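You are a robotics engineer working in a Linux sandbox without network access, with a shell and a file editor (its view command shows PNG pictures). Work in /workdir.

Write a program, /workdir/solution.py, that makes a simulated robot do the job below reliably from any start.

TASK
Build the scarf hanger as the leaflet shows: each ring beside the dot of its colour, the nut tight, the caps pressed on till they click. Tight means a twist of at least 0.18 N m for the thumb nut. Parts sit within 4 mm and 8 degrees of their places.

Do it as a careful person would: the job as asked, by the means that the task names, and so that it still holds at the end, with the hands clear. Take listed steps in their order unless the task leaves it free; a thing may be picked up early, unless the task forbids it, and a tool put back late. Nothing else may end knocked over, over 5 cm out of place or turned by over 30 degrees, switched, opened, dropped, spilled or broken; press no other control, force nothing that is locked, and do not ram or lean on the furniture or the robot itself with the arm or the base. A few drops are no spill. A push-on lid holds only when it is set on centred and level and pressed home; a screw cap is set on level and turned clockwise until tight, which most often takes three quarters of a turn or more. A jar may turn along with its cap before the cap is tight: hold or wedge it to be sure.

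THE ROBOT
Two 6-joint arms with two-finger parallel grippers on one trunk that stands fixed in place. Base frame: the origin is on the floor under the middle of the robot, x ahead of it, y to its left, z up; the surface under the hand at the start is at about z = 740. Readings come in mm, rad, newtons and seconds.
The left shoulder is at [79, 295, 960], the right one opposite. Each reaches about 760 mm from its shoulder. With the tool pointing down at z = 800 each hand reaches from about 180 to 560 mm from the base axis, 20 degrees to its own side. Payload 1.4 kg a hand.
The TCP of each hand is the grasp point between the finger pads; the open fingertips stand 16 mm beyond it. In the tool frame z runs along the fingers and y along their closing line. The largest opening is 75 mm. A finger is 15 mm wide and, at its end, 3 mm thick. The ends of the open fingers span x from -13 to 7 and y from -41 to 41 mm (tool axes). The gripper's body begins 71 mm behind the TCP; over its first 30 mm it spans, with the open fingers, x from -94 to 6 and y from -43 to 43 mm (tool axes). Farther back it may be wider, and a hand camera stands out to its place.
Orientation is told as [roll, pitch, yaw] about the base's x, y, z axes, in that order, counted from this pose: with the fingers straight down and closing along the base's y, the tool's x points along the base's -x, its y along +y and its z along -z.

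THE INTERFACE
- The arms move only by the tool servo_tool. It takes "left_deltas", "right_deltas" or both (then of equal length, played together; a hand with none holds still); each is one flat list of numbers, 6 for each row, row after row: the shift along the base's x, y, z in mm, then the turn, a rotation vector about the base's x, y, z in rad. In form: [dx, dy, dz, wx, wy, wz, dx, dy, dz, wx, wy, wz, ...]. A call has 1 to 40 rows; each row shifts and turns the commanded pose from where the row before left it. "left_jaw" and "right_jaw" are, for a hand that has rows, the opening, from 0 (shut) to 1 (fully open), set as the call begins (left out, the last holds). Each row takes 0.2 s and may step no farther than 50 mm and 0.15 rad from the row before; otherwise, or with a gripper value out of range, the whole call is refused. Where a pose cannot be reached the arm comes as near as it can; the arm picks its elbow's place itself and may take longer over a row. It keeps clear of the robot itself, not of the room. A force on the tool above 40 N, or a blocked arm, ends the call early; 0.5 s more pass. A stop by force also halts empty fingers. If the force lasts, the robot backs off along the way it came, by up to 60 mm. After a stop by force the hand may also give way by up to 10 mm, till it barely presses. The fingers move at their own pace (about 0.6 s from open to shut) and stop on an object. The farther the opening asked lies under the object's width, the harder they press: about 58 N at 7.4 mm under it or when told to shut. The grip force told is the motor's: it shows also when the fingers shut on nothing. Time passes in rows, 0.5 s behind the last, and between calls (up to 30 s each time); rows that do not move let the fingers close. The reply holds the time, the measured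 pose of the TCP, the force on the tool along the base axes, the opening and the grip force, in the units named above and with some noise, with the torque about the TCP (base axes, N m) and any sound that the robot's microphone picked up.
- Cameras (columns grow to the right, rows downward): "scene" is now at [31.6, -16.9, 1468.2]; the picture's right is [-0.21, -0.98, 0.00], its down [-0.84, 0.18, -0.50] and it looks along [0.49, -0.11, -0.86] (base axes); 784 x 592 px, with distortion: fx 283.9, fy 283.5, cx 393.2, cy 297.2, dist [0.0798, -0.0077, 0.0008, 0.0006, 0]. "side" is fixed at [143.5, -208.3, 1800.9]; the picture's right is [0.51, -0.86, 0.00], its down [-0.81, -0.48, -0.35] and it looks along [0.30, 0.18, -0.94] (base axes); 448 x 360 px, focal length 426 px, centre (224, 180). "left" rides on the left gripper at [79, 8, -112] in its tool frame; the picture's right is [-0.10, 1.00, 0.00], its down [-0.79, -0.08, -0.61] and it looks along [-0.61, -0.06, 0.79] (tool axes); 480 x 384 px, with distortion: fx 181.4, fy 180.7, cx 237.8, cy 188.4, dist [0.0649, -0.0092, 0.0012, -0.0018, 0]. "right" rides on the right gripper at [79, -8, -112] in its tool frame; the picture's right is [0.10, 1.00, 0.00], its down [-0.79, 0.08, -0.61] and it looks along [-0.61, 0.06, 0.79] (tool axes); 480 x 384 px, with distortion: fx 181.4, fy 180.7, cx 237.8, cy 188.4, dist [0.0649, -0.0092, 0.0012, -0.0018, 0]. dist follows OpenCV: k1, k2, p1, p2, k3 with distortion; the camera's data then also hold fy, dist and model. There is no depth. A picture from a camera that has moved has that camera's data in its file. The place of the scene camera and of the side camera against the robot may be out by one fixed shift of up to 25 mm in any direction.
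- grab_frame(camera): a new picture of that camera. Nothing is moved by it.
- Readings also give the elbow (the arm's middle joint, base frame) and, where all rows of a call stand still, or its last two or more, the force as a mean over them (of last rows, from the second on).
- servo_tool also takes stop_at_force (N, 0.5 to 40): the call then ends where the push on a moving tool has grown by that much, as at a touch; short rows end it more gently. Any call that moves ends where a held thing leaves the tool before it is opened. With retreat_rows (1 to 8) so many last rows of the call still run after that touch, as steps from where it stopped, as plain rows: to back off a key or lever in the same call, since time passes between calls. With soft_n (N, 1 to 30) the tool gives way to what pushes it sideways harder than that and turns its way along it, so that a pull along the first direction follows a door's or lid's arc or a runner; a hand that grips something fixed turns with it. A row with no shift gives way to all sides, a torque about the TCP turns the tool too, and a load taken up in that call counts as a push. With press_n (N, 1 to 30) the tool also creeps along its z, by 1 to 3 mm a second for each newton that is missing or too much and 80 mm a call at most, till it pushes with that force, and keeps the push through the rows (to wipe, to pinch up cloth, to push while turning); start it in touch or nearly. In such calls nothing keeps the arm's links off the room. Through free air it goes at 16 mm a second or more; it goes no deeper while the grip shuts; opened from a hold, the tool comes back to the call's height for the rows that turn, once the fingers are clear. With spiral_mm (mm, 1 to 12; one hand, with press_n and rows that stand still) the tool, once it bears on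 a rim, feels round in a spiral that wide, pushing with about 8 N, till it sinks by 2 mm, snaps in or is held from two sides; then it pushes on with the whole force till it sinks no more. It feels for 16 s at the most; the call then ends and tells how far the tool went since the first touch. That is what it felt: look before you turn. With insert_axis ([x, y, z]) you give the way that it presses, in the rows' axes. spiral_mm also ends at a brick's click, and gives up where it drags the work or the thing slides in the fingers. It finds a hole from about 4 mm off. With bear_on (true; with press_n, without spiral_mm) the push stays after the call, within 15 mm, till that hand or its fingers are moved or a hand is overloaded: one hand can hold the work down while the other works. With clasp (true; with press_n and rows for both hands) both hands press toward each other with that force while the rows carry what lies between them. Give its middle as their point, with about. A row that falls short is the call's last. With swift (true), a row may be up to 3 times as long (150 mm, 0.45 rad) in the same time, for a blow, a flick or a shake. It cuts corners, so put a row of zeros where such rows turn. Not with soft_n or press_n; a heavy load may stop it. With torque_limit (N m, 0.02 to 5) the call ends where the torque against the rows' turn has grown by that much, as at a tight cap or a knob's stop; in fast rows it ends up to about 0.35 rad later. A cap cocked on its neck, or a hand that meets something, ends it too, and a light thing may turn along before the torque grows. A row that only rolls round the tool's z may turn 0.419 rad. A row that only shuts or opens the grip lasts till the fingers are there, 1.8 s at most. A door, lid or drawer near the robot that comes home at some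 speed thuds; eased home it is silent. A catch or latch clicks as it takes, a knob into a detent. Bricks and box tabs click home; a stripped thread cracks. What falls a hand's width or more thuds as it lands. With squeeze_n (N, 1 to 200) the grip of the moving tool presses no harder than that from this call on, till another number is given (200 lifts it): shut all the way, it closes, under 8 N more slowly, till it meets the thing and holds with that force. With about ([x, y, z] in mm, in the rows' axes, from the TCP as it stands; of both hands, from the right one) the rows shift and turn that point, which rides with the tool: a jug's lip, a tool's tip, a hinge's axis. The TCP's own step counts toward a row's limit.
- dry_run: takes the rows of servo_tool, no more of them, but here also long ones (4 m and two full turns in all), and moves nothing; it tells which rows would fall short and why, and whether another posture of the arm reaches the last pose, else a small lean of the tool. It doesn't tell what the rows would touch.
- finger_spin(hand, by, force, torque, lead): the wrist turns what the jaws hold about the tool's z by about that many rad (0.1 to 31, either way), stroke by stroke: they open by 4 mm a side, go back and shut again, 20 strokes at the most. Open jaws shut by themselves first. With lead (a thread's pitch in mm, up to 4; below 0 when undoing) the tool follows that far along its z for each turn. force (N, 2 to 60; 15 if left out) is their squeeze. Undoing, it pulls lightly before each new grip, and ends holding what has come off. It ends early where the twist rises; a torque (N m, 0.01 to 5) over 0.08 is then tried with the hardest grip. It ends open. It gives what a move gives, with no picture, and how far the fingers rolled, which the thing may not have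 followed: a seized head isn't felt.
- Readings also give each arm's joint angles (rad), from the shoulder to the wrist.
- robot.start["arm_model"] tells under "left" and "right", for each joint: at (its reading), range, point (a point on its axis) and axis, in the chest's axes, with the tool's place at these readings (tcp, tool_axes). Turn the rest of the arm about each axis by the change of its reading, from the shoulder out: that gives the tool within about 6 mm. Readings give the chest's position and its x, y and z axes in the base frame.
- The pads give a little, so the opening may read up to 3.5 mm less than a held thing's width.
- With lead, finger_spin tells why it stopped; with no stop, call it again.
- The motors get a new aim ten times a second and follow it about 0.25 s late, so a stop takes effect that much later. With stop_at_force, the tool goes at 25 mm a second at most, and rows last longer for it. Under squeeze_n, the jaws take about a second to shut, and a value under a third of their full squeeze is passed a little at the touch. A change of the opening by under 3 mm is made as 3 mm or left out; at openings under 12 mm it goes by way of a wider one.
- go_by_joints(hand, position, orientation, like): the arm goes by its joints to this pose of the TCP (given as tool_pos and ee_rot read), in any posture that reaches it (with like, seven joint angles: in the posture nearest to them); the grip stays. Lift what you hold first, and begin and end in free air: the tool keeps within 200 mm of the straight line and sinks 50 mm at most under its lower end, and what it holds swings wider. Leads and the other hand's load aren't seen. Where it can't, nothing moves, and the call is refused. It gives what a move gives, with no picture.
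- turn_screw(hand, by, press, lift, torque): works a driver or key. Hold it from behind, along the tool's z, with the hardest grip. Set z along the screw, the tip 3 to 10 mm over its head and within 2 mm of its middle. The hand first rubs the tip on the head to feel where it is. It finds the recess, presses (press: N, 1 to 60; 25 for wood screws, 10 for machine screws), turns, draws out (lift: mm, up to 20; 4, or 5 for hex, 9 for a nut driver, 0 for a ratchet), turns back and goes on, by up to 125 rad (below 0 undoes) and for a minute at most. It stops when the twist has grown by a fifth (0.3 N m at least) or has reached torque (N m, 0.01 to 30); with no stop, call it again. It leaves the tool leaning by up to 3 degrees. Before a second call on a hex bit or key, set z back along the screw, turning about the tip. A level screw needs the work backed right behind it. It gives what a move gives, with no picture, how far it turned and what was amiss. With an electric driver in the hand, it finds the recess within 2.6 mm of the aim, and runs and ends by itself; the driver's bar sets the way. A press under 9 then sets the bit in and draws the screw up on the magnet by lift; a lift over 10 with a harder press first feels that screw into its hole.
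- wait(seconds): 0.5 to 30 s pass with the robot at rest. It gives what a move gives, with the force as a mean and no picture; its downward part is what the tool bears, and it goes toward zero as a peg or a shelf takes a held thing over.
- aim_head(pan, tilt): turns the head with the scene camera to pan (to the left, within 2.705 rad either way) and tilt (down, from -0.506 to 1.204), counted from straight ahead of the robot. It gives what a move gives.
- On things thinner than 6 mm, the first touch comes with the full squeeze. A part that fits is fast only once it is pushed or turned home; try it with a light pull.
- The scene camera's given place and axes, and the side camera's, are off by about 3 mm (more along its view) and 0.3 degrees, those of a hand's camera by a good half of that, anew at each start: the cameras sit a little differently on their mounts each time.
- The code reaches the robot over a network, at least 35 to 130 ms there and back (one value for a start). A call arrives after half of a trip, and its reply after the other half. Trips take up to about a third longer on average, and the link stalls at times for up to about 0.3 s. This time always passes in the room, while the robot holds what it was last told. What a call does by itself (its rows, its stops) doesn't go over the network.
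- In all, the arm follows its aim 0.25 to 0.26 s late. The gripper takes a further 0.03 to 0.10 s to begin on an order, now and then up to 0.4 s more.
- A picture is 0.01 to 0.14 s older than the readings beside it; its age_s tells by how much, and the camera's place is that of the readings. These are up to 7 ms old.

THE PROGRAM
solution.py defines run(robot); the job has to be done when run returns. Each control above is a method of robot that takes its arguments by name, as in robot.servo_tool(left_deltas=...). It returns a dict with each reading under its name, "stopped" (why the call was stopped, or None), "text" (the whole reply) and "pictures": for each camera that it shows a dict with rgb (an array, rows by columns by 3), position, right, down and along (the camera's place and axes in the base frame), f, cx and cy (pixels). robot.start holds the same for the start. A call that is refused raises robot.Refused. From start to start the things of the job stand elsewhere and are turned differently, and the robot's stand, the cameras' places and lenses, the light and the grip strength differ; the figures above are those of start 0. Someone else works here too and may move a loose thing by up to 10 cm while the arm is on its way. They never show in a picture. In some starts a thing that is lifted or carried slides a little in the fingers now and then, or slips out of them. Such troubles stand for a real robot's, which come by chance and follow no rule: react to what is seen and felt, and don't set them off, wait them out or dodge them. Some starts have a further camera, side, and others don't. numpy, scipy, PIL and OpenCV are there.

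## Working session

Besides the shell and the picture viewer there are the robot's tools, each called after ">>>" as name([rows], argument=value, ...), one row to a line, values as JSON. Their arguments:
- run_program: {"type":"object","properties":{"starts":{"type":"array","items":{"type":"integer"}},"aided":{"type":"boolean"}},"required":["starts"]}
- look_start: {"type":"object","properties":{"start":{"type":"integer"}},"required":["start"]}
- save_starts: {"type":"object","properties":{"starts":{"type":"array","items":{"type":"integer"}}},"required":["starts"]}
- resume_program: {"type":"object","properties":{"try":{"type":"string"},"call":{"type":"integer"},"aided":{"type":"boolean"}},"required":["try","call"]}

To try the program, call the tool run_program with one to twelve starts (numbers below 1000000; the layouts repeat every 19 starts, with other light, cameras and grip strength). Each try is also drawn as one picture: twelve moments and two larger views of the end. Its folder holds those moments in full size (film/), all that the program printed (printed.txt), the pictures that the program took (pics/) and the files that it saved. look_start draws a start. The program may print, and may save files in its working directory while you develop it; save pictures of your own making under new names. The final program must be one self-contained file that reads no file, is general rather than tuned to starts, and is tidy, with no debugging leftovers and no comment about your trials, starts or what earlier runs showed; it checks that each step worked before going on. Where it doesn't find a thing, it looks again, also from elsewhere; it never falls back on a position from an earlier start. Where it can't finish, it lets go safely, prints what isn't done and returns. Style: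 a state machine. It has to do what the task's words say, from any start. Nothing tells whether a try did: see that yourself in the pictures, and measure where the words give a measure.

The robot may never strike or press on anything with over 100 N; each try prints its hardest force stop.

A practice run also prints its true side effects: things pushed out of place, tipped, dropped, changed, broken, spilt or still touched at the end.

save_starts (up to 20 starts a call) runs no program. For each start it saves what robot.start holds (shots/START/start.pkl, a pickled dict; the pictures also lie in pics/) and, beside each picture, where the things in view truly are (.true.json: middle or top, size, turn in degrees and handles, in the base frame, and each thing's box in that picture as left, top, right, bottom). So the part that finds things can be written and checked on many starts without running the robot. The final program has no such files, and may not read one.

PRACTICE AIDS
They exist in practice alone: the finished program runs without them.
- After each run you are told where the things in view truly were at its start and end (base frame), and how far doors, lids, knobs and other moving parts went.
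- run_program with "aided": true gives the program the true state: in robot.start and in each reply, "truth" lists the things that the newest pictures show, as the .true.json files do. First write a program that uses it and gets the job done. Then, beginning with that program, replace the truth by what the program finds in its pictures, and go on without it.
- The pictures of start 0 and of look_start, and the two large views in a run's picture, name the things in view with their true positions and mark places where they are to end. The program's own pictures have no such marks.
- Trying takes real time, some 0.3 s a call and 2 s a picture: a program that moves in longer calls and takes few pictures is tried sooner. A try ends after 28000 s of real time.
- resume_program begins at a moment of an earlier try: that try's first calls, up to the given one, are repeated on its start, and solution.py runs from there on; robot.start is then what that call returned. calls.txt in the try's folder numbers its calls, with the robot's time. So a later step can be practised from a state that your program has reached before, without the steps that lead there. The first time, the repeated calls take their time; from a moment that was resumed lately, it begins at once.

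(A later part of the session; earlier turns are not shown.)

```bash
cd /workdir && cat src/d_arm.py src/e_bench.py
```

```text
# ---------------------------------------------------------------- the arms

FIRM_PUSH = 30.0


class Calibration:
    """What lies between an arm's readings and its true pose: joint offsets, a shift of the base,
    sag under its own weight, and the seat of the camera on the hand."""
    SPREAD = np.r_[[0.012] * 3, [0.04] * 3, [20.0, 20.0, 8.0], [0.004, 0.004, 0.006], [2.0] * 3, [0.004] * 3]
    SAG = np.array([0.005, 0.002, 0.004])

    def __init__(self, hand, mount):
        self.hand, self.mount = hand, mount
        self.values = np.zeros(len(self.SPREAD))
        self.sightings, self.done = [], False

    def true_tool(self, reading):
        joints = inverse(self.hand, reading)
        out = norm(forward(self.hand, joints)[1][..., :2] - ARM_BASE[self.hand][:2], axis=-1)
        levers = (out[..., 3:].mean(-1, keepdims=True) - out[..., :3]) / [300, 200, 50]
        joints = joints + self.values[:6]
        joints[..., 1:4] += (self.values[9:12] + self.SAG) * levers
        T = forward(self.hand, joints)[0]
        T[..., :3, 3] += self.values[6:9]
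        return T

    def reading_for(self, tool):
        reading = tool
        for _ in range(6):
            reading = nudged(reading, gap(tool, self.true_tool(reading)))
        return reading

    def joints_for(self, tools):
        """About the joint readings at which the tool truly has these poses."""
        return inverse(self.hand, tools - pose(np.zeros((3, 3)), self.values[6:9])) - self.values[:6]

    def camera(self):
        """The camera's pose in the tool's frame."""
        return self.mount @ nudged(np.eye(4), self.values[12:])

    def add(self, reading, view, fit, bar):
        """Learns from a view of the bar, whose pose is known, and of the wide open fingers."""
        weak = np.diag([1e-4] * 3 + [1.0] * 3 + [Fit.SWELL ** -2])
        doubt = inv(fit.information + weak)[:6, :6] + np.diag([0.3] * 3 + [0.0015] * 3) ** 2
        tool = self.true_tool(reading)
        points = carry(tool, np.vstack([FINGER_EDGE, FINGER_EDGE * MIRROR]))
        normals = np.vstack([FINGER_EDGE_NORMALS, FINGER_EDGE_NORMALS * MIRROR]) @ tool[:3, :3].T
        reach = 2.5 if len(self.sightings) > 1 else 6
        _, offsets, strength, slopes = find_edges(view, points, normals, np.tile(DARKER, (len(points), 1)), reach)
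        clear = strength > 0.1
        finger_slopes = slopes @ view.pose[:3, :3] * clear[:, None]
        finger_places = (finger_slopes * carry(inv(view.pose), points)).sum(1) + offsets * clear
        self.sightings.append((reading, inv(view.pose) @ fit.pose, bar, np.linalg.cholesky(inv(doubt)).T,
                               finger_slopes, finger_places))
        return self.solve()

    def solve(self):
        """Fits the values to all sightings, and tells how badly the worst one agrees."""
        readings, seen, bars, weights, finger_slopes, finger_places = map(np.array, zip(*self.sightings))

        def bar_misses():
            return np.einsum("nij,nj->ni", weights, gap(self.true_tool(readings) @ self.camera() @ seen, bars))

        def misses(scaled):
            self.values = scaled * self.SPREAD
            edge = carry(inv(self.camera()), np.vstack([FINGER_EDGE, FINGER_EDGE * MIRROR]))
            finger_misses = ((finger_slopes * edge).sum(-1) - finger_places).ravel() / 0.5
            return np.r_[bar_misses().ravel(), finger_misses / (1 + finger_misses ** 2) ** 0.3, scaled]

        misses(least_squares(misses, self.values / self.SPREAD, max_nfev=30).x)
        return norm(bar_misses(), axis=1).max()


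class Arm:
    """One arm, moved by true poses."""
    ROW, GRAIN = np.array([40.0, 0.14]), np.array([0.1] * 3 + [0.001] * 3)
    RUN_UP = np.array([0.012, 0, 0, 0, 0.014, 0.014])

    def __init__(self, robot, hand):
        self.robot, self.hand, self.peer, self.clicks = robot, hand, None, 0
        self.read(robot.start)
        self.command = self.reading
        self.lens = View(robot.start["pictures"][hand])
        self.calibration = Calibration(hand, inv(self.reading) @ self.lens.pose)

    def read(self, reply):
        self.reply = reply
        turned = Rotation.from_euler("xyz", reply[self.hand + "_ee_rot"]).as_matrix()
        self.reading = pose(turned @ TOOL_DOWN, reply[self.hand + "_tool_pos"])
        self.width = reply[self.hand + "_grip_width"]
        self.clicks += bool(re.search("heard.*(click|snap)", reply["text"]))

    @property
    def tool(self):
        return self.calibration.true_tool(self.reading)

    @property
    def stance(self):
        return stance_of(self.tool)

    @property
    def push(self):
        """How hard the tool bears down."""
        return self.reply.get(self.hand + "_mean force", self.reply[self.hand + "_ft_force"])[2]

    @property
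    def twist(self):
        """How hard the tool turns clockwise, seen from above."""
        return self.reply[self.hand + "_torque"][2]

    def servo(self, commands=(), rest=1, width=None, pace=1.0, **options):
        """Runs through the commanded poses and rests for some rows. Tells why it was stopped, if it was."""
        rows = []
        for command in commands:
            step = gap(command, self.command)
            for left in range(int(np.max([norm(step[:3]), norm(step[3:])] / (pace * self.ROW))) + 1, 0, -1):
                rows.append(np.round(gap(command, self.command) / left / self.GRAIN) * self.GRAIN)
                self.command = nudged(self.command, rows[-1])
        rows += [np.zeros(6)] * rest
        if width is not None:
            options[self.hand + "_jaw"] = float(np.clip(width / WIDE_OPEN, 0, 1))
        for first in range(0, len(rows), 40):
            options[self.hand + "_deltas"] = np.ravel(rows[first:first + 40]).tolist()
            reply = self.robot.servo_tool(**options)
            self.read(reply)
            self.peer.read(reply)
            if reply["stopped"]:
                self.peer.command = self.peer.reading
            if reply["stopped"] or "out of reach" in reply["text"]:
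                self.command = self.reading
                break
        return self.reply["stopped"]

    def move(self, tools, **options):
        """Goes through free air. The joints that gravity does not load have play, so they always arrive
        from the same side."""
        *way, goal = self.calibration.reading_for(np.array(tools))
        run_up = forward(self.hand, inverse(self.hand, goal) + self.RUN_UP)[0]
        if self.servo(way + [run_up] * 3 + [goal], **options):
            raise Trouble(f"the {self.hand} arm was stopped: {self.reply['stopped']}")
        lag = gap(self.command, self.reading)
        note("  lag", lag[:3], np.degrees(lag[3:]))
        if norm(lag[:3]) > 8 or norm(lag[3:]) > 0.035:
            self.command = self.reading

    def shift(self, step, **options):
        """Moves on by a small true step from where the tool is."""
        goal = self.calibration.reading_for(nudged(self.tool, step))
        return self.servo([nudged(self.command, gap(goal, self.reading))], **options)

    def rise(self, height, pace=0.25, **options):
        return self.shift([0, 0, height, 0, 0, 0], pace=pace, **options)

    def approach(self, tool, heights):
        """Sinks toward a pose by stages, making up at each for what friction has held back."""
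        self.move([raised(tool, heights[0])])
        for height in heights[1:]:
            self.shift(gap(raised(tool, height), self.tool) * [0.9, 0.9, 1, 0.5, 0.5, 0.5], pace=0.12)
        if norm(gap(tool, self.tool)[:2]) > 5:
            raise Trouble(f"the {self.hand} hand does not get to its place")

    def touch_down(self, expected):
        """Sinks until something holds the tool up, about so far below. Tells the tool's height there."""
        self.rise(-expected - 3, pace=0.08, rest=2)
        for _ in range(7):
            before = self.tool[2, 3]
            self.rise(-2, rest=2)
            note("  touch", self.stance[2], self.reply[self.hand + "_mean force"])
            if before - self.tool[2, 3] < 0.7:
                return self.tool[2, 3]
        raise Trouble(f"the {self.hand} hand met nothing below it")

    def press_home(self):
        """Bears down ever harder until there is a click. Tells whether there was one."""
        clicks = self.clicks
        for _ in range(14):
            stopped = self.rise(-5, pace=0.08, rest=2)
            note("  press", self.stance[2], self.push, self.reading[2, 3] - self.command[2, 3])
            if self.clicks > clicks or stopped or self.push > FIRM_PUSH:
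                break
        return self.clicks > clicks

    def rise_to(self, z):
        """Comes up to a height from touching down, when the command lies some way below."""
        for _ in range(6):
            if z - self.tool[2, 3] < 0.6:
                break
            self.withdraw(max(z - self.tool[2, 3], 1.5))

    def withdraw(self, height):
        """Rises so far, however hard it has been pressing."""
        self.rise(height + max(self.reading[2, 3] - self.command[2, 3] - 2, 0))

    def turn_about(self, place, angles, **options):
        """Turns the commanded pose to and fro about the vertical through a place."""
        axis, tool = flat(*place[:2]), self.calibration.true_tool(self.command)
        angles = np.concatenate([np.linspace(a, b, int(abs(b - a) / 0.12) + 2)[1:] for a, b in zip([0, *angles], angles)])
        return self.servo(self.calibration.reading_for(axis @ flat(0, 0, angles, 0) @ inv(axis) @ tool), **options)

    def rub(self, shift, radius):
        """Slides sideways by a shift, then round in a spiral of a radius and back, bearing down a little more."""
        spiral = np.linspace(0, radius, 29)[1:, None] * turn(2, np.linspace(0, 6 * np.pi, 28))[:, :2, 0]
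        way = np.r_[np.linspace((0, 0), shift, 6)[1:], shift + spiral, np.linspace(shift + spiral[-1], shift, 4)[1:]]
        steps = np.c_[way, np.linspace(0, -1.5, len(way)), np.zeros((len(way), 3))]
        return self.servo(nudged(self.command, steps), rest=2)

    def masked(self, view, tool, width):
        """The view as if taken from a tool pose, with the hand itself hidden."""
        view.pose = tool @ self.calibration.camera()
        view.hidden[:] = 0
        for finger in fingers(width):
            view.hide(carry(tool, finger + (0, 0, 2)), margin=3)
        view.hide(carry(tool, BODY), margin=8)
        return view

    def look(self):
        return self.masked(View(self.robot.grab_frame(camera=self.hand)["pictures"][self.hand]), self.tool, self.width)


# ---------------------------------------------------------------- the bench

TIGHT, ROOMY, WIDE = -8, 8, 34
NO_LOAD = np.zeros((0, 3))


class Obstacles:
    """The heights above the table that the hands and what they hold must stay over."""
    LOW, STEP = np.array([-200.0, -1100.0]), 2.0

    def __init__(self, heights=None):
        self.heights = np.zeros((650, 1100), np.float32) if heights is None else heights.copy()

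    def add(self, corners, height, margin):
        corners = (corners[:, None, :2] + disc_points((0, 0), margin + 1, 8)).reshape(-1, 2)
        cells = np.round((corners - self.LOW) / self.STEP).astype(np.int32)[:, ::-1]
        mask = cv2.fillConvexPoly(np.zeros(self.heights.shape, np.uint8), cv2.convexHull(cells), 1)
        np.maximum(self.heights, height, out=self.heights, where=mask > 0)

    def add_thing(self, kind, T, margin=2.5):
        for piece in kind.pieces:
            self.add(carry(T, np.c_[piece, np.zeros(len(piece))]), T[2, 3] - TABLE + kind.height + 1.5, margin)

    def clear(self, points):
        """Whether all points of each set are in free air."""
        cells = np.round((points[..., :2] - self.LOW) / self.STEP).astype(int)
        heights = self.heights[cells[..., 0].clip(0, 649), cells[..., 1].clip(0, 1099)]
        return (points[..., 2] - TABLE >= heights).all(-1)

    def allow(self, arm, stances, width, load=NO_LOAD, room=0.0):
        """Which stances the arm can take without touching anything; load is in the tool's frame."""
        tools = tool_at(stances)
        joints = arm.calibration.joints_for(tools)
        allowed = (joint_room(joints) > room) & (np.abs(stances[..., 3]) < 3.05)
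        joints, hand = joints[allowed], np.vstack([*fingers(width), PALM])
        bare_tools, ends = forward(arm.hand, joints)
        ends = ends + (tools[allowed] - bare_tools)[:, None, :3, 3]
        wrists = pose(turn(2, joints[:, 0]) @ turn(1, joints[:, 1:4].sum(1)), ends[:, 3])
        forearms = (ends[:, 1:2] + 2 * ends[:, 2:3]) / 3 + [[0, -45, 0], [0, 45, 0], [0, 0, -45]]
        points = np.concatenate([carry(tools[allowed], np.vstack([hand, load])), carry(wrists, WRIST), forearms], 1)
        allowed[allowed] = self.clear(points) & (body_room(arm.hand, carry(bare_tools, hand)) > 100 * room)
        return allowed


def between(a, b, count):
    return a[..., None, :] + (b - a)[..., None, :] * np.linspace(0, 1, count + 1)[1:, None]


def slide(start, goal, count=12):
    """Poses on the straight way from one pose to another."""
    return nudged(start, np.linspace(0, 1, count)[:, None] * gap(goal, start))


def bar_apart(A, B):
    """About how far the ends of the bar lie apart in two poses."""
    return norm(gap(A, B) * [1, 1, 0, 0, 0, 200], axis=-1)


def effort(a, b):
    return norm((b - a) * [1, 1, 1, 150, 200], axis=-1)


class Part:
    """A part that lies loose."""

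    def __init__(self, kind, pose):
        self.kind, self.pose = kind, pose

    @property
    def place(self):
        return carry(self.pose, [self.kind.middle])[0, :2]


class Seat:
    """Where a part belongs, in the bar's frame, and how high over that it meets the tip of its pin."""

    def __init__(self, kind, x, y, z, lift):
        self.kind, self.pose, self.lift = kind, flat(x, y, 0, z), lift
        self.filled = self.checked = self.done = False


def seats_in_order(colours):
    return ([Seat(HOOK, 0, STUD_Y, 0, STUD_TOP - TAB_FOOT), Seat(DISC, 0, STUD_Y, BAR_TOP, STUD_TOP - BAR_TOP),
             Seat(NUT, 0, STUD_Y, BAR_TOP + DISC_TOP, STUD_TOP - BAR_TOP - DISC_TOP)]
            + [Seat(RINGS[colour], x, PEG_Y, 0, PEG_TOP - TAB_FOOT) for x, colour in zip(PEG_XS, colours)]
            + [Seat(CAP, x, PEG_Y, BAR_TOP, PEG_TOP - BAR_TOP) for x in PEG_XS])


class Bench:
    """Where everything stands, in the frame that the scene camera gives."""

    def __init__(self, bar, colours, low, high, leaflet):
        self.bar, self.colours, self.low, self.high, self.leaflet = bar, colours, low, high, leaflet
        self.bar_outline = np.vstack([BAR.outline] + [dot_outline(*dot) for dot in enumerate(colours)])
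        self.parts, self.seats = [], seats_in_order(colours)
        self.fixed = {slack: self.furniture(16 + slack) for slack in (TIGHT, 0, ROOMY, WIDE)}
        x, y = np.meshgrid(np.arange(low[0], high[0], 7), np.arange(low[1], high[1], 7))
        self.bare = np.stack([x.ravel(), y.ravel(), np.full(x.size, TABLE)], -1)

    def furniture(self, margin):
        fixed = Obstacles()
        fixed.add(box_points(self.high[0], 1200, -1200, 1200), 2000, margin)
        fixed.add(box_points(0, 1200, self.high[1] + 110, 1200), 100, margin)
        fixed.add(box_points(0, 1200, -1200, self.low[1] - 150), 100, margin)
        for rise in np.linspace(0, LEAFLET_HEIGHT, 12):
            back = LEAFLET_HEIGHT * LEAFLET_LEAN + 4 if rise else LEAFLET_DEPTH
            slab = box_points(-LEAFLET_WIDTH / 2, LEAFLET_WIDTH / 2, rise * LEAFLET_LEAN, back)
            fixed.add(carry(self.leaflet, np.c_[slab, np.zeros(4)]), rise + margin + 10, margin)
        return fixed

    def seated(self):
        return [(seat.kind, self.bar @ seat.pose) for seat in self.seats if seat.filled]

    def things(self, without=None):
        return self.seated() + [(part.kind, part.pose) for part in self.parts if part is not without]

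    def reserved(self, site):
        """The room that the hanger needs on the table: at its site, and for the bar's way there."""
        zone = Obstacles()
        for seat in self.seats:
            if not seat.filled and not seat.kind.is_round:
                zone.add_thing(seat.kind, site @ seat.pose, 12)
        for x in () if self.seats[2].done else (-185, 185):
            zone.add(carry(site, np.c_[box_points(x - 10, x + 10, -52, 14), np.zeros(4)]), BAR_TOP, 6)
        for T in slide(self.bar, site) if site is not self.bar else []:
            for kind, seat in [(BAR, np.eye(4))] + [(seat.kind, seat.pose) for seat in self.seats if seat.filled]:
                zone.add_thing(kind, T @ seat, 12)
        return zone

    def obstacles(self, without=None, slack=0):
        """What is in the way, with so much slack beyond the usual margins."""
        obstacles = Obstacles(self.fixed[slack].heights)
        if without is not BAR:
            obstacles.add_thing(BAR, self.bar, 1.0 + slack / 4)
            for x, y, top in [(x, PEG_Y, PEG_TOP) for x in PEG_XS] + [(0, STUD_Y, STUD_TOP)]:
                obstacles.add(carry(self.bar, [[x, y, 0]]), top + 1.5, 3)
        for kind, T in self.things(without):
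            obstacles.add_thing(kind, T, 2.5 + slack / 4)
        return obstacles

    def fit_bar(self, view, held=()):
        """The bar's fit in a view, near its known pose and leaving out what parts cover."""
        hidden = view.hidden.copy()
        for kind, T in self.things() + list(held):
            hide_thing(view, kind, T, 2)
        fit = best_fit(view, self.bar_outline, self.bar, np.array([3, 3, 1.5, 0.005, 0.005, 0.015]), 2)
        if fit.share < 0.65:
            wider = seek_bar(view, self.bar_outline, self.bar, np.array([10, 10, 1, 0.003, 0.003, 0.06]))
            fit = max(fit, wider, key=lambda fit: fit.count)
        note("bar", fit, view)
        view.hidden = hidden
        return fit

    def hide_leaflet(self, view):
        for low, high in zip(np.linspace(-0.5, 0.5, 5), np.linspace(-0.25, 0.5, 4)):
            x, y = np.meshgrid(np.linspace(low, high, 4) * LEAFLET_WIDTH, np.linspace(0, LEAFLET_HEIGHT, 8))
            view.hide(carry(self.leaflet @ LEAFLET_UPRIGHT, np.c_[x.ravel(), y.ravel(), np.zeros(x.size)]))

    def prepared(self, view):
        self.hide_leaflet(view)
        view.balance(self.bare)
        return view

    def overhang(self, points):
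        """How far each set of points reaches beyond the table's edges."""
        return np.maximum(self.low - points[..., :2], points[..., :2] - self.high).max((-1, -2))

    def route(self, arm, obstacles, goal, width, load):
        """Stances that lead to the goal, straight or by way of one or two others. A load stays over the table."""
        start = arm.stance

        def passable(a, b):
            stances = between(*np.broadcast_arrays(a, b), int(effort(a, b).max() / 14) + 2)[..., :-1, :]
            free = obstacles.allow(arm, stances, width, load, room=-0.03)
            if len(load):
                free &= stances[..., 0] > min(self.low[0] + 15, start[0] - 1, goal[0] - 1)
            return free.all(-1)

        corners = [] if passable(start[None], goal)[0] else None
        chance = np.random.default_rng(0)
        for height in (goal[2], goal[2] + 40, goal[2] + 120):
            if corners is not None:
                break
            ends = np.array([start, goal])
            vias = chance.uniform(ends.min(0) - (180, 80, 0, 0.4, 0.2), ends.max(0) + (20, 80, 0, 0.4, 0.2), (400, 5))
            vias[:, 2] = np.maximum(vias[:, 2], height)
            vias = vias[obstacles.allow(arm, vias, width, load, room=0.05)][:120]
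            if not len(vias):
                continue
            firsts, lasts = vias[passable(start, vias)], vias[passable(vias, goal)]
            pairs = np.array([(a, b) for a in firsts for b in lasts]).reshape(-1, 2, 5)
            lengths = effort(start, pairs[:, 0]) + effort(pairs[:, 0], pairs[:, 1]) + effort(pairs[:, 1], goal)
            for some in np.array_split(pairs[np.argsort(lengths)][:400], 10):
                good = some[passable(some[:, 0], some[:, 1])] if len(some) else some
                if len(good):
                    corners = list(good[0])
                    break
        if corners is None:
            return None
        stances = []
        for a, b in zip([start] + corners, corners + [goal]):
            stances += list(between(a, b, int(effort(a, b) / 20) + 1))
        return np.array(stances)
```

```bash
cd /workdir && cat src/f_survey.py src/g_plan.py
```

```text
# ---------------------------------------------------------------- the survey

def find_bar(view, low, high):
    """The bar's fit in a picture from afar."""
    fits = [seek_bar(view, BAR.outline, T, np.array([10, 10, 10, 0.003, 0.003, 0.04]))
            for _, T in TopView(view, low, high, BAR_TOP).matches(BAR, 3)]
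    best = max(fits, key=lambda fit: fit.count, default=None)
    if best is None or best.count < 90:
        raise Trouble("the bar is not in sight")
    return best


def sightings(view, top, kind, count):
    """Up to so many parts of a kind that lie in a top view, the surest first."""
    found = []
    for score, T in top.matches(kind, count + 2):
        fit = Fit(view, kind.outline, T, lying_spread(kind, 4), (2.5, 1.5, 1.5))
        note("cand", kind.name, float(score), fit)
        if score > (0.7 if kind is CAP else 0.38):
            found.append((score + fit.share / 2, Part(kind, levelled(fit.pose))))
    return [part for _, part in sorted(found, key=lambda pair: -pair[0])][:count]


def table_view(bench, view, low=-np.inf, high=np.inf):
    """A top view of the table between low and high, without the hanger."""
    for kind, T in [(BAR, bench.bar)] + bench.seated():
        hide_thing(view, kind, T)
    return TopView(view, np.maximum(low, bench.low - (10, 70)), np.minimum(high, bench.high + (0, 70)))


def find_parts(bench, view):
    """Renews the list of loose parts from a view of the whole table. What it hides stays as it was known."""
    top, wanted, parts = table_view(bench, view), [seat.kind for seat in bench.seats if not seat.filled], []
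    for kind in dict.fromkeys(wanted):
        found = sightings(view, top, kind, wanted.count(kind))
        found += [part for part in bench.parts if part.kind is kind and not top.shows(part.place)
                  and all(norm(part.place - other.place) > 12 for other in found)]
        parts += found[:wanted.count(kind)]
    bench.parts = parts


def outlooks(bench, arm, low, high, marks, slack, attempt):
    """Free stances between low and high, and which of the marks the hand's camera shows well from each."""
    stances = np.random.default_rng(attempt).uniform(low, high, (5000, 5))
    stances = stances[bench.obstacles(slack=slack).allow(arm, stances, WIDE_OPEN, room=0.15)][:400]
    shown = []
    for tool in tool_at(stances):
        view = arm.masked(arm.lens, tool, WIDE_OPEN)
        bench.hide_leaflet(view)
        shown.append(view.shows(view.project(marks), 25) & (norm(marks - view.pose[:3, 3], axis=1) < 300))
    return stances, np.array(shown)


def calibration_stances(bench, arm, attempt):
    """Stances as unlike as can be that show much of the bar, the one farthest from the leaflet first.
    Each is within reach by what is known of the arm when its turn comes."""
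    x, y = bench.bar[:2, 3]
    stances, shown = outlooks(bench, arm, (x - 220, y - 280, 55, -2.6, -0.1), (x + 120, y + 280, 120, 2.6, 0.45),
                              carry(bench.bar, BAR.outline[:, [0, 1, 5]]), WIDE, attempt)
    stances = stances[shown.sum(1) >= min(120, np.quantile(shown.sum(1), 0.8))]
    joints = arm.calibration.joints_for(tool_at(stances)) * [2, 2, 2, 1.5, 2, 0.7]
    chosen = [int(np.argmin(stances[:, 0]))]
    while len(chosen) < 7:
        chosen.append(int(norm(joints[:, None] - joints[chosen], axis=-1).min(1).argmax()))
    stance, obstacles = stances[chosen[0]], bench.obstacles(slack=ROOMY)
    while chosen:
        stance = stances[chosen.pop(int(effort(stances[chosen], stance).argmin()))]
        yield stances[np.argmin(effort(stances, stance) + 999 * ~obstacles.allow(arm, stances, WIDE_OPEN, room=0.12))]


# ---------------------------------------------------------------- planning

PITCHES = np.radians([0, 8, 16, 24, 32, 40, 47])
GRIP_HEIGHT, LOOK_HEIGHT = 2.0, 30.0


def grasps_round(middle, radius, width, degrees):
    """Grasps as (x, y, tool yaw, width) that close toward the middle of a circle, both ways round."""
    return [(*(middle + radius * np.array([np.cos(a), np.sin(a)])), a + side, width)
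            for a in np.radians(degrees) for side in (-np.pi / 2, np.pi / 2)]


RING_GRASPS = np.array(grasps_round(RING_MIDDLE, 0, 2 * RING_OUT, range(-48, 49, 12))
                       + grasps_round(RING_MIDDLE, RING_OUT - 3, 6.0, range(-210, 31, 15)))
BAR_GRASPS = np.array([(side * x, (back - 37.5) / 2, yaw, back + 37.5)
                       for x, back in ((117, 16), (185, -1)) for side in (-1, 1) for yaw in (0, np.pi)])
GRASPS = {BAR: BAR_GRASPS,
          HOOK: np.array(grasps_round(BOW_MIDDLE, (BOW_OUT + BOW_IN) / 2, BOW_OUT - BOW_IN, range(-34, 171, 12))
                         + grasps_round(NECK_MIDDLE, 0, BOW_OUT - BOW_IN, [132.3])),
          **{ring: RING_GRASPS for ring in RINGS.values()},
          **{kind: np.array(grasps_round(np.zeros(2), 0, width, range(0, 180, 12)))
             for kind, width in ((DISC, 36), (NUT, 28), (CAP, 17))}}


def opening(width):
    return np.minimum(width + 18, WIDE_OPEN)


def grasp_stances(poses, grasps, pitches):
    """Stances by pose, grasp and pitch."""
    stances = np.zeros(poses.shape[:-2] + (len(grasps), len(pitches), 5))
    stances[..., :3] = carry(poses, np.c_[grasps[:, :2], np.full(len(grasps), GRIP_HEIGHT - TABLE)])[..., None, :]
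    stances[..., 3] = wrapped(yaw_of(poses)[..., None] + grasps[:, 2])[..., None]
    stances[..., 4] = pitches
    return stances


def handling_costs(arm, kind, poses, obstacles, room=0.06):
    """How awkward it is to take or set down a part, by pose, grasp and pitch."""
    grasps = GRASPS[kind]
    stances = grasp_stances(poses, grasps, PITCHES)
    allowed = np.zeros(stances.shape[:-1], bool)
    for width in set(grasps[:, 3]):
        some = stances[:, grasps[:, 3] == width]
        allowed[:, grasps[:, 3] == width] = obstacles.allow(arm, some, opening(width), room=room)
    above = stances[allowed] + (0, 0, LOOK_HEIGHT, 0, 0)
    allowed[allowed] = obstacles.allow(arm, above, opening(grasps[:, 3].min()), room=room - 0.03)
    cramp = np.maximum(0.35 - joint_room(arm.calibration.joints_for(tool_at(stances))), 0)
    return np.where(allowed, (PITCHES / 0.8) ** 2 + cramp, np.inf)


@functools.cache
def seating_costs(arm, kind):
    """What it adds, by grasp and pitch, to have to bring a part's hole exactly over its pin: the hole
    should be in plain sight, and near the fingers, since the wrist gives way to a long lever."""
    grasps, costs = GRASPS[kind], 3 * (PITCHES / 0.8) ** 2
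    if kind.is_round:
        return costs
    costs = costs + np.maximum(norm(grasps[:, :2], axis=1, keepdims=True) ** 2 - 43 ** 2, 0) / 60 ** 2
    tab = np.c_[box_points(-9, 9, -9, 9), np.full(4, 11)]
    for width in set(grasps[:, 3]):
        view = arm.masked(arm.lens, np.eye(4), width)
        grips = inv(tool_at(grasp_stances(flat(0, 0), grasps[grasps[:, 3] == width], PITCHES))) @ flat(0, 0)
        hidden = 1 - view.shows(view.project(carry(grips, tab)), 12).mean(-1)
        sight = carry(inv(grips), [view.pose[:3, 3]])[..., 0, :]
        slant = norm(sight[..., :2], axis=-1) / sight[..., 2]
        costs[grasps[:, 3] == width] += 4 * hidden + 0.25 * slant ** 2
    return costs


def footprint(kind, margin):
    """Points that cover a part and a margin round it."""
    corners = np.vstack([piece[::2] if len(piece) > 8 else piece for piece in kind.pieces])
    corners = np.vstack([corners, kind.middle[:2], (0, 0)])
    points = (corners[:, None] + np.vstack([disc_points((0, 0), margin, 6), (0, 0)])).reshape(-1, 2)
    return np.c_[points, np.zeros(len(points))]


def lies_in(zone, part):
    return not zone.clear(carry(levelled(part.pose), footprint(part.kind, 0)) + UP)


def free_spots(bench, kind, obstacles, count):
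    """Some poses in which a part may be laid on the table, those that both arms reach first."""
    chance = np.random.default_rng(0)
    places = chance.uniform(np.r_[bench.low, -np.pi], np.r_[bench.high, np.pi], (6000, 3))
    nearer, farther = np.sort([norm(places[:, :2] - ARM_BASE[hand][:2], axis=1) for hand in HANDS], 0)
    places = places[np.argsort(np.maximum(farther, 560) + chance.exponential(150, len(places)) + 999 * (nearer > 540))]
    poses = flat(places[:, 0], places[:, 1], places[:, 2] * (not kind.is_round))
    points = carry(poses, footprint(kind, 9)) + UP
    return poses[obstacles.clear(points) & (bench.overhang(points) < -6)][:count]


class Grasp:
    """How an arm takes a thing: where in the thing's frame, across what width, and how it leans."""

    def __init__(self, arm, kind, index, pitch):
        self.arm, self.kind, self.spot, self.pitch = arm, kind, GRASPS[kind][index], PITCHES[pitch]
        self.width = self.spot[3]

    def stance(self, lying, lift=0.0):
        return grasp_stances(lying, self.spot[None], [self.pitch])[0, 0] + (0, 0, lift, 0, 0)


def easiest(arms, kind, costs):
    """The grasp with the least of the costs by arm, grasp and pitch; None where none is possible."""
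    k, index, pitch = np.unravel_index(np.argmin(costs), np.shape(costs))
    return Grasp(arms[k], kind, index, pitch) if np.isfinite(np.min(costs)) else None


class Hop:
    """One carry of a part, to a pose on the table or to its seat."""

    def __init__(self, part, grasp, goal, end_grasp, seat, cost):
        self.part, self.grasp, self.goal, self.end_grasp, self.seat, self.cost = part, grasp, goal, end_grasp, seat, cost


def plan_hop(bench, arms, part, zone, seat=None, slack=0):
    """The first carry of the easiest chain that takes a part to its seat, by way of up to two spots on the
    table where it changes hands or grasp. Without a seat, the carry to a spot outside the zone."""
    kind, obstacles, roomy = part.kind, bench.obstacles(part, slack), bench.obstacles(part, ROOMY)
    taken = Obstacles(np.maximum(roomy.heights, zone.heights))
    known = np.array([part.pose] + ([bench.bar @ seat.pose] if seat else []))
    for spot_count in (0, 160, 400) if seat else (160, 400):
        poses = np.r_[known, free_spots(bench, kind, taken, spot_count)]
        spots = slice(len(known), None)
        costs = np.stack([np.r_[handling_costs(arm, kind, known, obstacles),
                                handling_costs(arm, kind, poses[spots], roomy, room=0.16)] for arm in arms], 1)
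        to_go = np.full(len(poses), np.inf)
        if seat:
            costs[1] += [np.broadcast_to(seating_costs(arm, kind), costs.shape[2:]) for arm in arms]
            to_go[1] = 0
        else:
            to_go[spots] = norm(poses[spots, :2, 3] - part.pose[:2, 3], axis=1) / 500
        # A round part need not be set down with the yaw that it was taken with.
        links = costs.min(2, keepdims=True) if kind.is_round else costs
        shape, links = links.shape, links.reshape(len(poses), -1)
        for _ in range(2 if seat else 0):
            to_go[spots] = 1 + (links[spots] + (links + to_go[:, None]).min(0)).min(1)
        totals = 1 + links[0] + links + to_go[:, None]
        if totals.min() < (5 if spot_count else 2.2):
            break
    if not np.isfinite(totals.min()):
        return None
    node, k, first, pitch = np.unravel_index(totals.argmin(), shape)
    last = first
    if kind.is_round:
        yaws = GRASPS[kind][:, 2]
        twist = np.abs(wrapped(yaws + yaw_of(poses[node]) - (yaws + yaw_of(poses[0]))[:, None]))
        both = costs[0, k, :, pitch, None] + costs[node, k, :, pitch] + 0.02 * twist
        first, last = np.unravel_index(both.argmin(), both.shape)
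    return Hop(part, Grasp(arms[k], kind, first, pitch), poses[node], Grasp(arms[k], kind, last, pitch),
               seat if node < len(known) else None, totals.min())


def sliding_grasp(bench, arms, site, obstacles):
    """The easiest grasp by which to slide the bar to a site. Its tapering ends would slip out of a grip."""
    costs = np.array([handling_costs(arm, BAR, slide(bench.bar, site, 4), obstacles).max(0) for arm in arms])
    return easiest(arms, BAR, np.where(np.abs(BAR_GRASPS[:, :1]) < 150, costs, np.inf))


SPIN_RADIUS, NUT_GRIP_HEIGHT, NUT_OPENING = 116.0, BAR_TOP + DISC_TOP + 3, 42.0


def longest_stroke(arm, stud, obstacles):
    """The widest range of yaws through which a hand can turn over the stud."""
    yaws = np.arange(-3.1, 3.1, 0.1)
    stances = np.stack(np.broadcast_arrays(*stud[:2], NUT_GRIP_HEIGHT, yaws, 0.0), -1)
    free = (obstacles.allow(arm, stances, NUT_OPENING, room=0.1)
            & obstacles.allow(arm, at_height(stances, 50), NUT_OPENING, room=0.03))
    runs = np.flatnonzero(np.diff(np.r_[0, free, 0])).reshape(-1, 2)
    first, end = max(runs, key=np.diff, default=(0, 1))
    return yaws[first], yaws[end - 1]


def steadying_costs(arm, bar, stud, obstacles):
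    """How awkward it is, by grasp and pitch, to straddle the near end of the bar clear of the hand at the nut."""
    stances = grasp_stances(bar, BAR_GRASPS, PITCHES)
    apart = norm(carry(tool_at(stances), PALM)[..., :2] - stud[:2], axis=-1).min(-1) - SPIN_RADIUS
    possible = (apart > 42) & ((stances[..., 1] - stud[1]) * ARM_BASE[arm.hand][1] > 0)
    return np.where(possible, handling_costs(arm, BAR, bar[None], obstacles)[0] + np.maximum(48 - apart, 0) / 10, np.inf)


class Tightening:
    """How one arm turns the nut, from the high yaw to the low one, while its peer keeps the bar from turning."""

    def __init__(self, arm, bar, obstacles):
        self.arm, self.stud = arm, carry(bar, [[0, STUD_Y, 0]])[0]
        self.low, self.high = longest_stroke(arm, self.stud, obstacles)
        costs = steadying_costs(arm.peer, bar, self.stud, obstacles)
        self.steadying = easiest([arm.peer], BAR, costs[None])
        self.cost = 4 / (self.high - self.low) - 1.5 + costs.min() if self.high - self.low > 0.8 else np.inf


def plan_tightening(arms, bar, obstacles):
    return min((Tightening(arm, bar, obstacles) for arm in arms), key=lambda plan: plan.cost)


def building_cost(bench, arms, site, seats):
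    """How awkward it is to fill these seats with the bar at a site."""
    clamped = bench.seats[2].done
    shapes = [carry(site @ seat.pose, footprint(seat.kind, 0)) for seat in bench.seats if seat.filled or seat in seats]
    overhang = bench.overhang(np.vstack([carry(site, footprint(BAR, 0))] + shapes[clamped:]))
    points = np.vstack([carry(site, footprint(BAR, 0))] + shapes) + UP
    if overhang > 20 or not bench.fixed[TIGHT].clear(points):
        return np.inf
    cost = max(overhang + 14, 0) / 8 + clamped * max(bench.overhang(points), 0) / 40 + (not bench.fixed[ROOMY].clear(points))
    for kind in dict.fromkeys(seat.kind for seat in seats):
        poses = np.array([site @ seat.pose for seat in seats if seat.kind is kind])
        costs = [handling_costs(arm, kind, poses, bench.fixed[0]) + seating_costs(arm, kind) for arm in arms]
        cost += np.min(costs, (0, 2, 3)).sum()
        if kind is NUT:
            cost += plan_tightening(arms, site, bench.fixed[0]).cost
    return cost


def choose_site(bench, arms):
    """Where to go on building: where the bar lies, unless it is much easier elsewhere. The bar may be
    moved again between the work at the stud and the work at the pegs."""
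    stages = [[seat for seat in seats if not seat.done] for seats in (bench.seats[:3], bench.seats[3:])]
    now, *later = [seats for seats in stages if seats]

    def cost_at(site, limit):
        cost = building_cost(bench, arms, site, now)
        if cost < limit:
            zone = bench.reserved(site)
            cost += sum(lies_in(zone, part) for part in bench.parts)
            cost += sum(min(building_cost(bench, arms, site, seats), 5) for seats in later)
        return cost

    best, least = bench.bar, cost_at(bench.bar, np.inf)
    x, y, yaw = *bench.bar[:2, 3], yaw_of(bench.bar)
    sites = np.array([flat(x + dx, y + dy, yaw + share * (np.sign(yaw) * np.pi / 2 - yaw))
                      for dx in range(-180, 141, 10) for dy in (0, -35, 35, -70, 70) for share in (1, 0.5)])
    moves = 2.5 + bar_apart(sites, bench.bar) / 100
    for move, site in sorted(zip(moves, sites), key=lambda pair: pair[0]):
        if move < least:
            cost = move + cost_at(site, least - move)
            if cost < least and sliding_grasp(bench, arms, site, bench.fixed[0]):
                best, least = site, cost
    note("site", least, gap(best, bench.bar))
    return best


def grasp_room(bench, arms, part):
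    """The room on the table that a hand would need to take a part if nothing else lay near."""
    room = Obstacles()
    grasp = easiest(arms, part.kind, [handling_costs(arm, part.kind, part.pose[None], bench.fixed[TIGHT])[0] for arm in arms])
    for point in carry(tool_at(grasp.stance(part.pose)), np.vstack([*fingers(opening(grasp.width)), PALM])) if grasp else []:
        if point[2] < TABLE + 18:
            room.add(point[None], 18, 10)
    return room


def plan_fetch(bench, arms, parts, zone, seat=None):
    """The easiest carry that brings one of the parts nearer to the seat, or without a seat out of the zone.
    That may be to take away a part that lies in the hand's way."""
    for slack in (0, TIGHT):
        hops = [hop for part in parts if (hop := plan_hop(bench, arms, part, zone, seat, slack))]
        if hops:
            return min(hops, key=lambda hop: hop.cost)
    for part in parts:
        room = grasp_room(bench, arms, part)
        both = Obstacles(np.maximum(room.heights, zone.heights))
        for other in bench.parts:
            if other is not part and lies_in(room, other) and (hop := plan_hop(bench, arms, other, both, slack=TIGHT)):
                return hop
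    raise Trouble(f"no hand can bring the {parts[0].kind.name} to its place")
```

```bash
cd /workdir && sed -n 1,290p src/h_job.py
```

```text
# ---------------------------------------------------------------- the job

PARKED = {"left": np.array([215.0, 520.0, 220.0, 0.6, 0.0]), "right": np.array([215.0, -520.0, 220.0, -0.6, 0.0])}
HEAD_AIMS = ((0.0, 0.95), (-0.15, 0.85), (0.15, 1.05))
SNUG_TWIST, FINAL_TWIST = 0.12, 0.36
PATIENCE, MOST_STEPS = 10, 300


class Hold:
    """A part in a hand. Its grip is its pose in the tool's frame."""

    def __init__(self, grasp, lying, view):
        self.arm, self.kind, self.width = grasp.arm, grasp.kind, grasp.arm.width
        self.pivot = flat(*grasp.spot[:2], 0, 0)
        self.outline = self.kind.outline - np.r_[grasp.spot[:2], np.zeros(9)]
        self.grip = inv(self.arm.tool) @ lying
        self.grip[1, 3] -= (self.grip @ self.pivot)[1, 3]
        self.grip = self.first_grip = self.fitted(view, [2.0, 0.4, 0.2, 0.003, 0.003, 0.09])

    @property
    def pose(self):
        return self.arm.tool @ self.grip

    @property
    def lost(self):
        return self.arm.width < self.width / 2

    def load(self):
        rim = self.kind.rim[::4, :2]
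        return carry(self.grip, np.c_[rim, np.zeros(len(rim))])

    def fitted(self, view, spread):
        """The grip that a view shows. The spread is along the pads, across them and upward."""
        spread = np.array(spread) * [1, 1, 1, 1, 1, 0.01 if self.kind.is_round else 1]
        frame = flat(0, 0, self.arm.stance[3], 0)
        problem = view.within(frame), self.outline, inv(frame) @ self.pose @ self.pivot, spread
        unmoved, moved = Fit(*problem, (1.5, 1.5, 1.5)), best_fit(*problem)
        fit = moved if moved.score > unmoved.score + 3 else unmoved
        note("grip", fit, problem[0], gap(fit.pose, problem[2])[:3], self.arm.width)
        return inv(self.arm.tool) @ frame @ fit.pose @ inv(self.pivot) if fit.share > 0.25 else self.grip

    def follow(self, view):
        """Keeps up with the part as it settles in the fingers. A picture cannot tell whether it slid along
        them or down, so one that has slid has to be taken anew."""
        spread = [2.5, 0.3, 0.1, 0.003, 0.01, 1] if self.kind.is_round else [2.0, 0.25, 0.5, 0.012, 0.035, 0.02]
        step = gap(self.fitted(view, spread), self.grip)
        self.grip = nudged(self.grip, step * (0.5 if self.kind.is_round and norm(step[:3]) < 1.2 else 1))
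        slid = gap(self.grip @ self.pivot, self.first_grip @ self.pivot)
        note("slid", slid[:3], np.degrees(slid[3:]))
        if self.lost or norm(slid[:3]) > (1.4 if self.kind.is_round else 2.5) or norm(slid[3:]) > 0.14:
            raise Trouble(f"the {self.kind.name} has slid in the fingers")


class State(enum.Enum):
    EXPLORE = "find the bar, the table and the leaflet"
    CALIBRATE = "learn where an arm truly is"
    SURVEY = "find the bar and the loose parts again"
    PLAN = "choose the next step"
    SEARCH = "look for a missing part with the hands' cameras"
    SLIDE = "slide the bar to where there is room"
    PICK = "take a part"
    LAY = "set the part down on the table"
    MOUNT = "put the part on its pin"
    INSPECT = "see that the part sits in its seat"
    TIGHTEN = "turn the nut tight"
    PRESS = "press a cap home"
    RECOVER = "let go safely after a trouble"
    FINISH = "clear the hands and tell what is not done"
    END = "stop"


class Builder:
    """The state machine. Each state has a method of its name, which gives the next state."""

    def __init__(self, robot):
        self.robot, self.state = robot, State.EXPLORE
        self.arms = left, right = [Arm(robot, hand) for hand in HANDS]
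        left.peer, right.peer = right, left
        self.bench = self.hop = self.hold = self.site = None
        self.scene_drop, self.setbacks, self.relocating = 0.0, 0, False

    def run(self):
        for step in itertools.count():
            if self.state is State.END:
                break
            if step == MOST_STEPS:
                self.setbacks, self.state = PATIENCE + 1, State.RECOVER
            checkpoint(self)
            try:
                self.state = getattr(self, self.state.name.lower())()
            except (Trouble, self.robot.Refused) as trouble:
                print(f"Trying to {self.state.value}: {trouble}.")
                self.setbacks += 1
                self.state = State.RECOVER if self.setbacks <= PATIENCE + 3 else State.FINISH

    @property
    def seat(self):
        """The first seat whose part is not yet fast."""
        return next((seat for seat in self.bench.seats if not seat.done), None)

    # -------- moving and looking

    def travel(self, arm, goal, width=None, load=NO_LOAD, slack=0):
        for attempt, slack in enumerate((slack, TIGHT, TIGHT, TIGHT)):
            obstacles = self.bench.obstacles(slack=slack)
            stances = self.bench.route(arm, obstacles, goal, arm.width if width is None else width, load)
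            if stances is not None:
                arm.move(tool_at(stances), width=width, rest=2)
                if effort(arm.stance, goal) < 35:
                    return
            if attempt in (1, 2):
                inward = np.r_[ARM_BASE[arm.hand][:2] * (0, 0.8) + (340, 0) - arm.stance[:2]]
                arm.shift([*(12 * inward / max(norm(inward), 12)), 25, 0, 0, 0], pace=0.25)
        raise Trouble(f"the {arm.hand} hand has no free way")

    def park(self):
        for arm in self.arms:
            if effort(arm.stance, PARKED[arm.hand]) > 50:
                self.travel(arm, PARKED[arm.hand])

    def scene(self):
        view = View(self.robot.grab_frame(camera="scene")["pictures"]["scene"])
        view.pose[2, 3] -= self.scene_drop
        return view

    def look(self, arm):
        return self.bench.prepared(arm.look())

    def sight_bar(self, view):
        """The bar's pose as a hand's view shows it."""
        fit = self.bench.fit_bar(view, [(self.hold.kind, self.hold.pose)] if self.hold else [])
        if fit.share < 0.5:
            raise Trouble("the bar is not where it was")
        self.bench.bar = levelled(fit.pose)
        return fit.pose

    # -------- finding out

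    def explore(self):
        for arm in self.arms:
            arm.move(tool_at(between(arm.stance, PARKED[arm.hand], 8)), width=WIDE_OPEN)
        pan, tilt = HEAD_AIMS[self.setbacks % len(HEAD_AIMS)]
        self.robot.aim_head(pan=pan, tilt=tilt)
        view = self.scene()
        x, y = np.meshgrid(np.arange(380, 560, 6), np.arange(-350, 350, 6))
        view.balance(np.c_[x.ravel(), y.ravel(), np.full(x.size, TABLE)])
        fit = find_bar(view, (200, -400), (760, 400))
        self.scene_drop += fit.pose[2, 3] - TABLE
        view.pose[2, 3] -= fit.pose[2, 3] - TABLE
        bar = levelled(fit.pose)
        low, high = find_table(view, bar)
        leaflet = find_leaflet(view, (low[0] + 150, bar[1, 3] - 250), (high[0] - 60, bar[1, 3] + 250))
        colours = read_dots(view, bar)
        if leaflet is None or colours is None:
            raise Trouble("the leaflet or the dots are not in sight")
        self.bench = Bench(bar, colours, low, high, leaflet)
        note("bench", bar[:2, 3], np.degrees(yaw_of(bar)), low, high, leaflet[:2, 3], colours)
        return State.SURVEY

    def calibrate(self):
        bench, arm = self.bench, next(arm for arm in self.arms if not arm.calibration.done)
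        arm.calibration = calibration = Calibration(arm.hand, arm.calibration.mount)
        for stance in calibration_stances(bench, arm, self.setbacks):
            known = len(calibration.sightings)
            self.travel(arm, stance, slack=WIDE if known < 2 else 0)
            view = self.look(arm)
            spread = np.array([20, 20, 8, 0.05, 0.05, 0.06]) / (1 + known / 2)
            fit = seek_bar(view, bench.bar_outline, bench.bar, spread)
            note("bar", arm.hand, fit, view)
            if fit.count > 90 and fit.share > 0.65:
                note("calib", calibration.add(arm.reading, view, fit, bench.bar), fit.count)
        self.park()
        fit = bench.fit_bar(bench.prepared(self.scene()))
        if len(calibration.sightings) < 5 or fit.share < 0.5 or bar_apart(fit.pose, bench.bar) > 3:
            raise Trouble("the bar has not stayed in sight and in place")
        calibration.done = True
        return State.PLAN

    def survey(self):
        self.park()
        if self.setbacks > PATIENCE:
            return State.FINISH
        bench, view = self.bench, self.bench.prepared(self.scene())
        fit = bench.fit_bar(view)
        if fit.share < 0.5:
            fit = find_bar(view, bench.low - 40, bench.high)
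        bench.bar = levelled(fit.pose)
        find_parts(bench, view)
        note("survey", view, fit, [part.kind.name[:2] for part in bench.parts])
        return State.PLAN

    def search(self):
        bench, kind = self.bench, self.seat.kind
        marks = bench.bare[::5]
        view = bench.prepared(self.scene())
        worth = np.where(view.shows(view.project(marks)), 1.0, 5.0)
        views = [outlooks(bench, arm, (*bench.low - 100, 60, -2.2, 0), (*bench.high, 130, 2.2, 0.7), marks, ROOMY,
                          self.setbacks) for arm in self.arms]
        for _ in range(10):
            arm, (stances, shown) = max(zip(self.arms, views), key=lambda pair: (pair[1][1] @ worth).max())
            best = np.argmax(shown @ worth)
            worth[shown[best]] *= 0.1
            if effort(arm.peer.stance, PARKED[arm.peer.hand]) > 50:
                self.park()
            self.travel(arm, stances[best], width=WIDE_OPEN)
            view = self.look(arm)
            found = sightings(view, table_view(bench, view, view.pose[:2, 3] - 260, view.pose[:2, 3] + 260), kind, 1)
            note("search", view, stances[best], len(found))
            if found:
                bench.parts += found
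                self.park()
                return State.PLAN
        raise Trouble(f"the {kind.name} is nowhere to be seen")

    def plan(self):
        bench, seat = self.bench, self.seat
        if not all(arm.calibration.done for arm in self.arms):
            return State.CALIBRATE
        if seat is None:
            return State.FINISH
        if seat.filled and not seat.checked:
            return State.INSPECT
        if seat.filled and seat.kind is CAP:
            return State.PRESS
        if seat.filled and np.isfinite(plan_tightening(self.arms, bench.bar, bench.obstacles(BAR)).cost):
            return State.TIGHTEN
        if self.site is None or not self.relocating and bar_apart(self.site, bench.bar) > 15:
            self.site = choose_site(bench, self.arms)
            self.relocating = self.site is not bench.bar
        staying = not self.relocating
        zone = bench.reserved(bench.bar if staying else self.site)
        wanted = [part for part in bench.parts if part.kind is seat.kind]
        in_way = [part for part in bench.parts if lies_in(zone, part) and not (staying and part in wanted)]
        if in_way and (seat.filled or not staying or not seat.kind.is_round):
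            self.hop = plan_fetch(bench, self.arms, in_way, zone)
        elif not staying:
            return State.SLIDE
        elif seat.filled:
            self.site = None
            raise Trouble("the nut is out of reach")
        elif not wanted:
            return State.SEARCH
        else:
            self.hop = plan_fetch(bench, self.arms, wanted, zone, seat)
        hop = self.hop
        note("HOP", hop.part.kind.name, hop.grasp.arm.hand, hop.grasp.spot, np.degrees(hop.grasp.pitch), hop.part.pose[:2, 3], hop.goal[:2, 3], bool(hop.seat), hop.cost)
        return State.PICK

    # -------- handling

    def reach_over(self, grasp, lying):
        """Brings the open hand over a thing and looks at it."""
        self.travel(grasp.arm, grasp.stance(lying, LOOK_HEIGHT), width=opening(grasp.width))
        return self.look(grasp.arm)

    def lower(self, grasp, lying):
        """Brings the open fingers down beside a thing. Tells how high the table is there."""
        arm = grasp.arm
        arm.approach(tool_at(grasp.stance(lying)), (16, 9, 3))
        floor = arm.touch_down(3 + GRIP_HEIGHT)
        height = arm.stance[2]
        if height > 5:
            raise Trouble(f"a finger has landed on something beside the {grasp.kind.name}")
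        arm.rise_to(floor + GRIP_HEIGHT)
        note("low", gap(arm.tool, tool_at(grasp.stance(lying)))[:2], arm.tool[2, 3] - floor, height)
        return TABLE + height

    def grip(self, grasp):
        grasp.arm.servo(width=0, rest=4)
        note("shut", grasp.arm.stance[2], grasp.arm.width)
        if not -4.5 < grasp.arm.width - grasp.width < 3:
            raise Trouble(f"the fingers did not close on the {grasp.kind.name}")

    def release(self, arm):
        arm.servo(width=arm.width + 14, rest=3, squeeze_n=200)
        self.hold = None
        arm.withdraw(32)

    def slide(self):
        bench = self.bench
        grasp = sliding_grasp(bench, self.arms, self.site, bench.obstacles(BAR))
        if grasp is None:
            self.site = None
            raise Trouble("no hand can take the bar")
        arm = grasp.arm
        self.sight_bar(self.reach_over(grasp, bench.bar))
        self.lower(grasp, bench.bar)
        self.grip(grasp)
```

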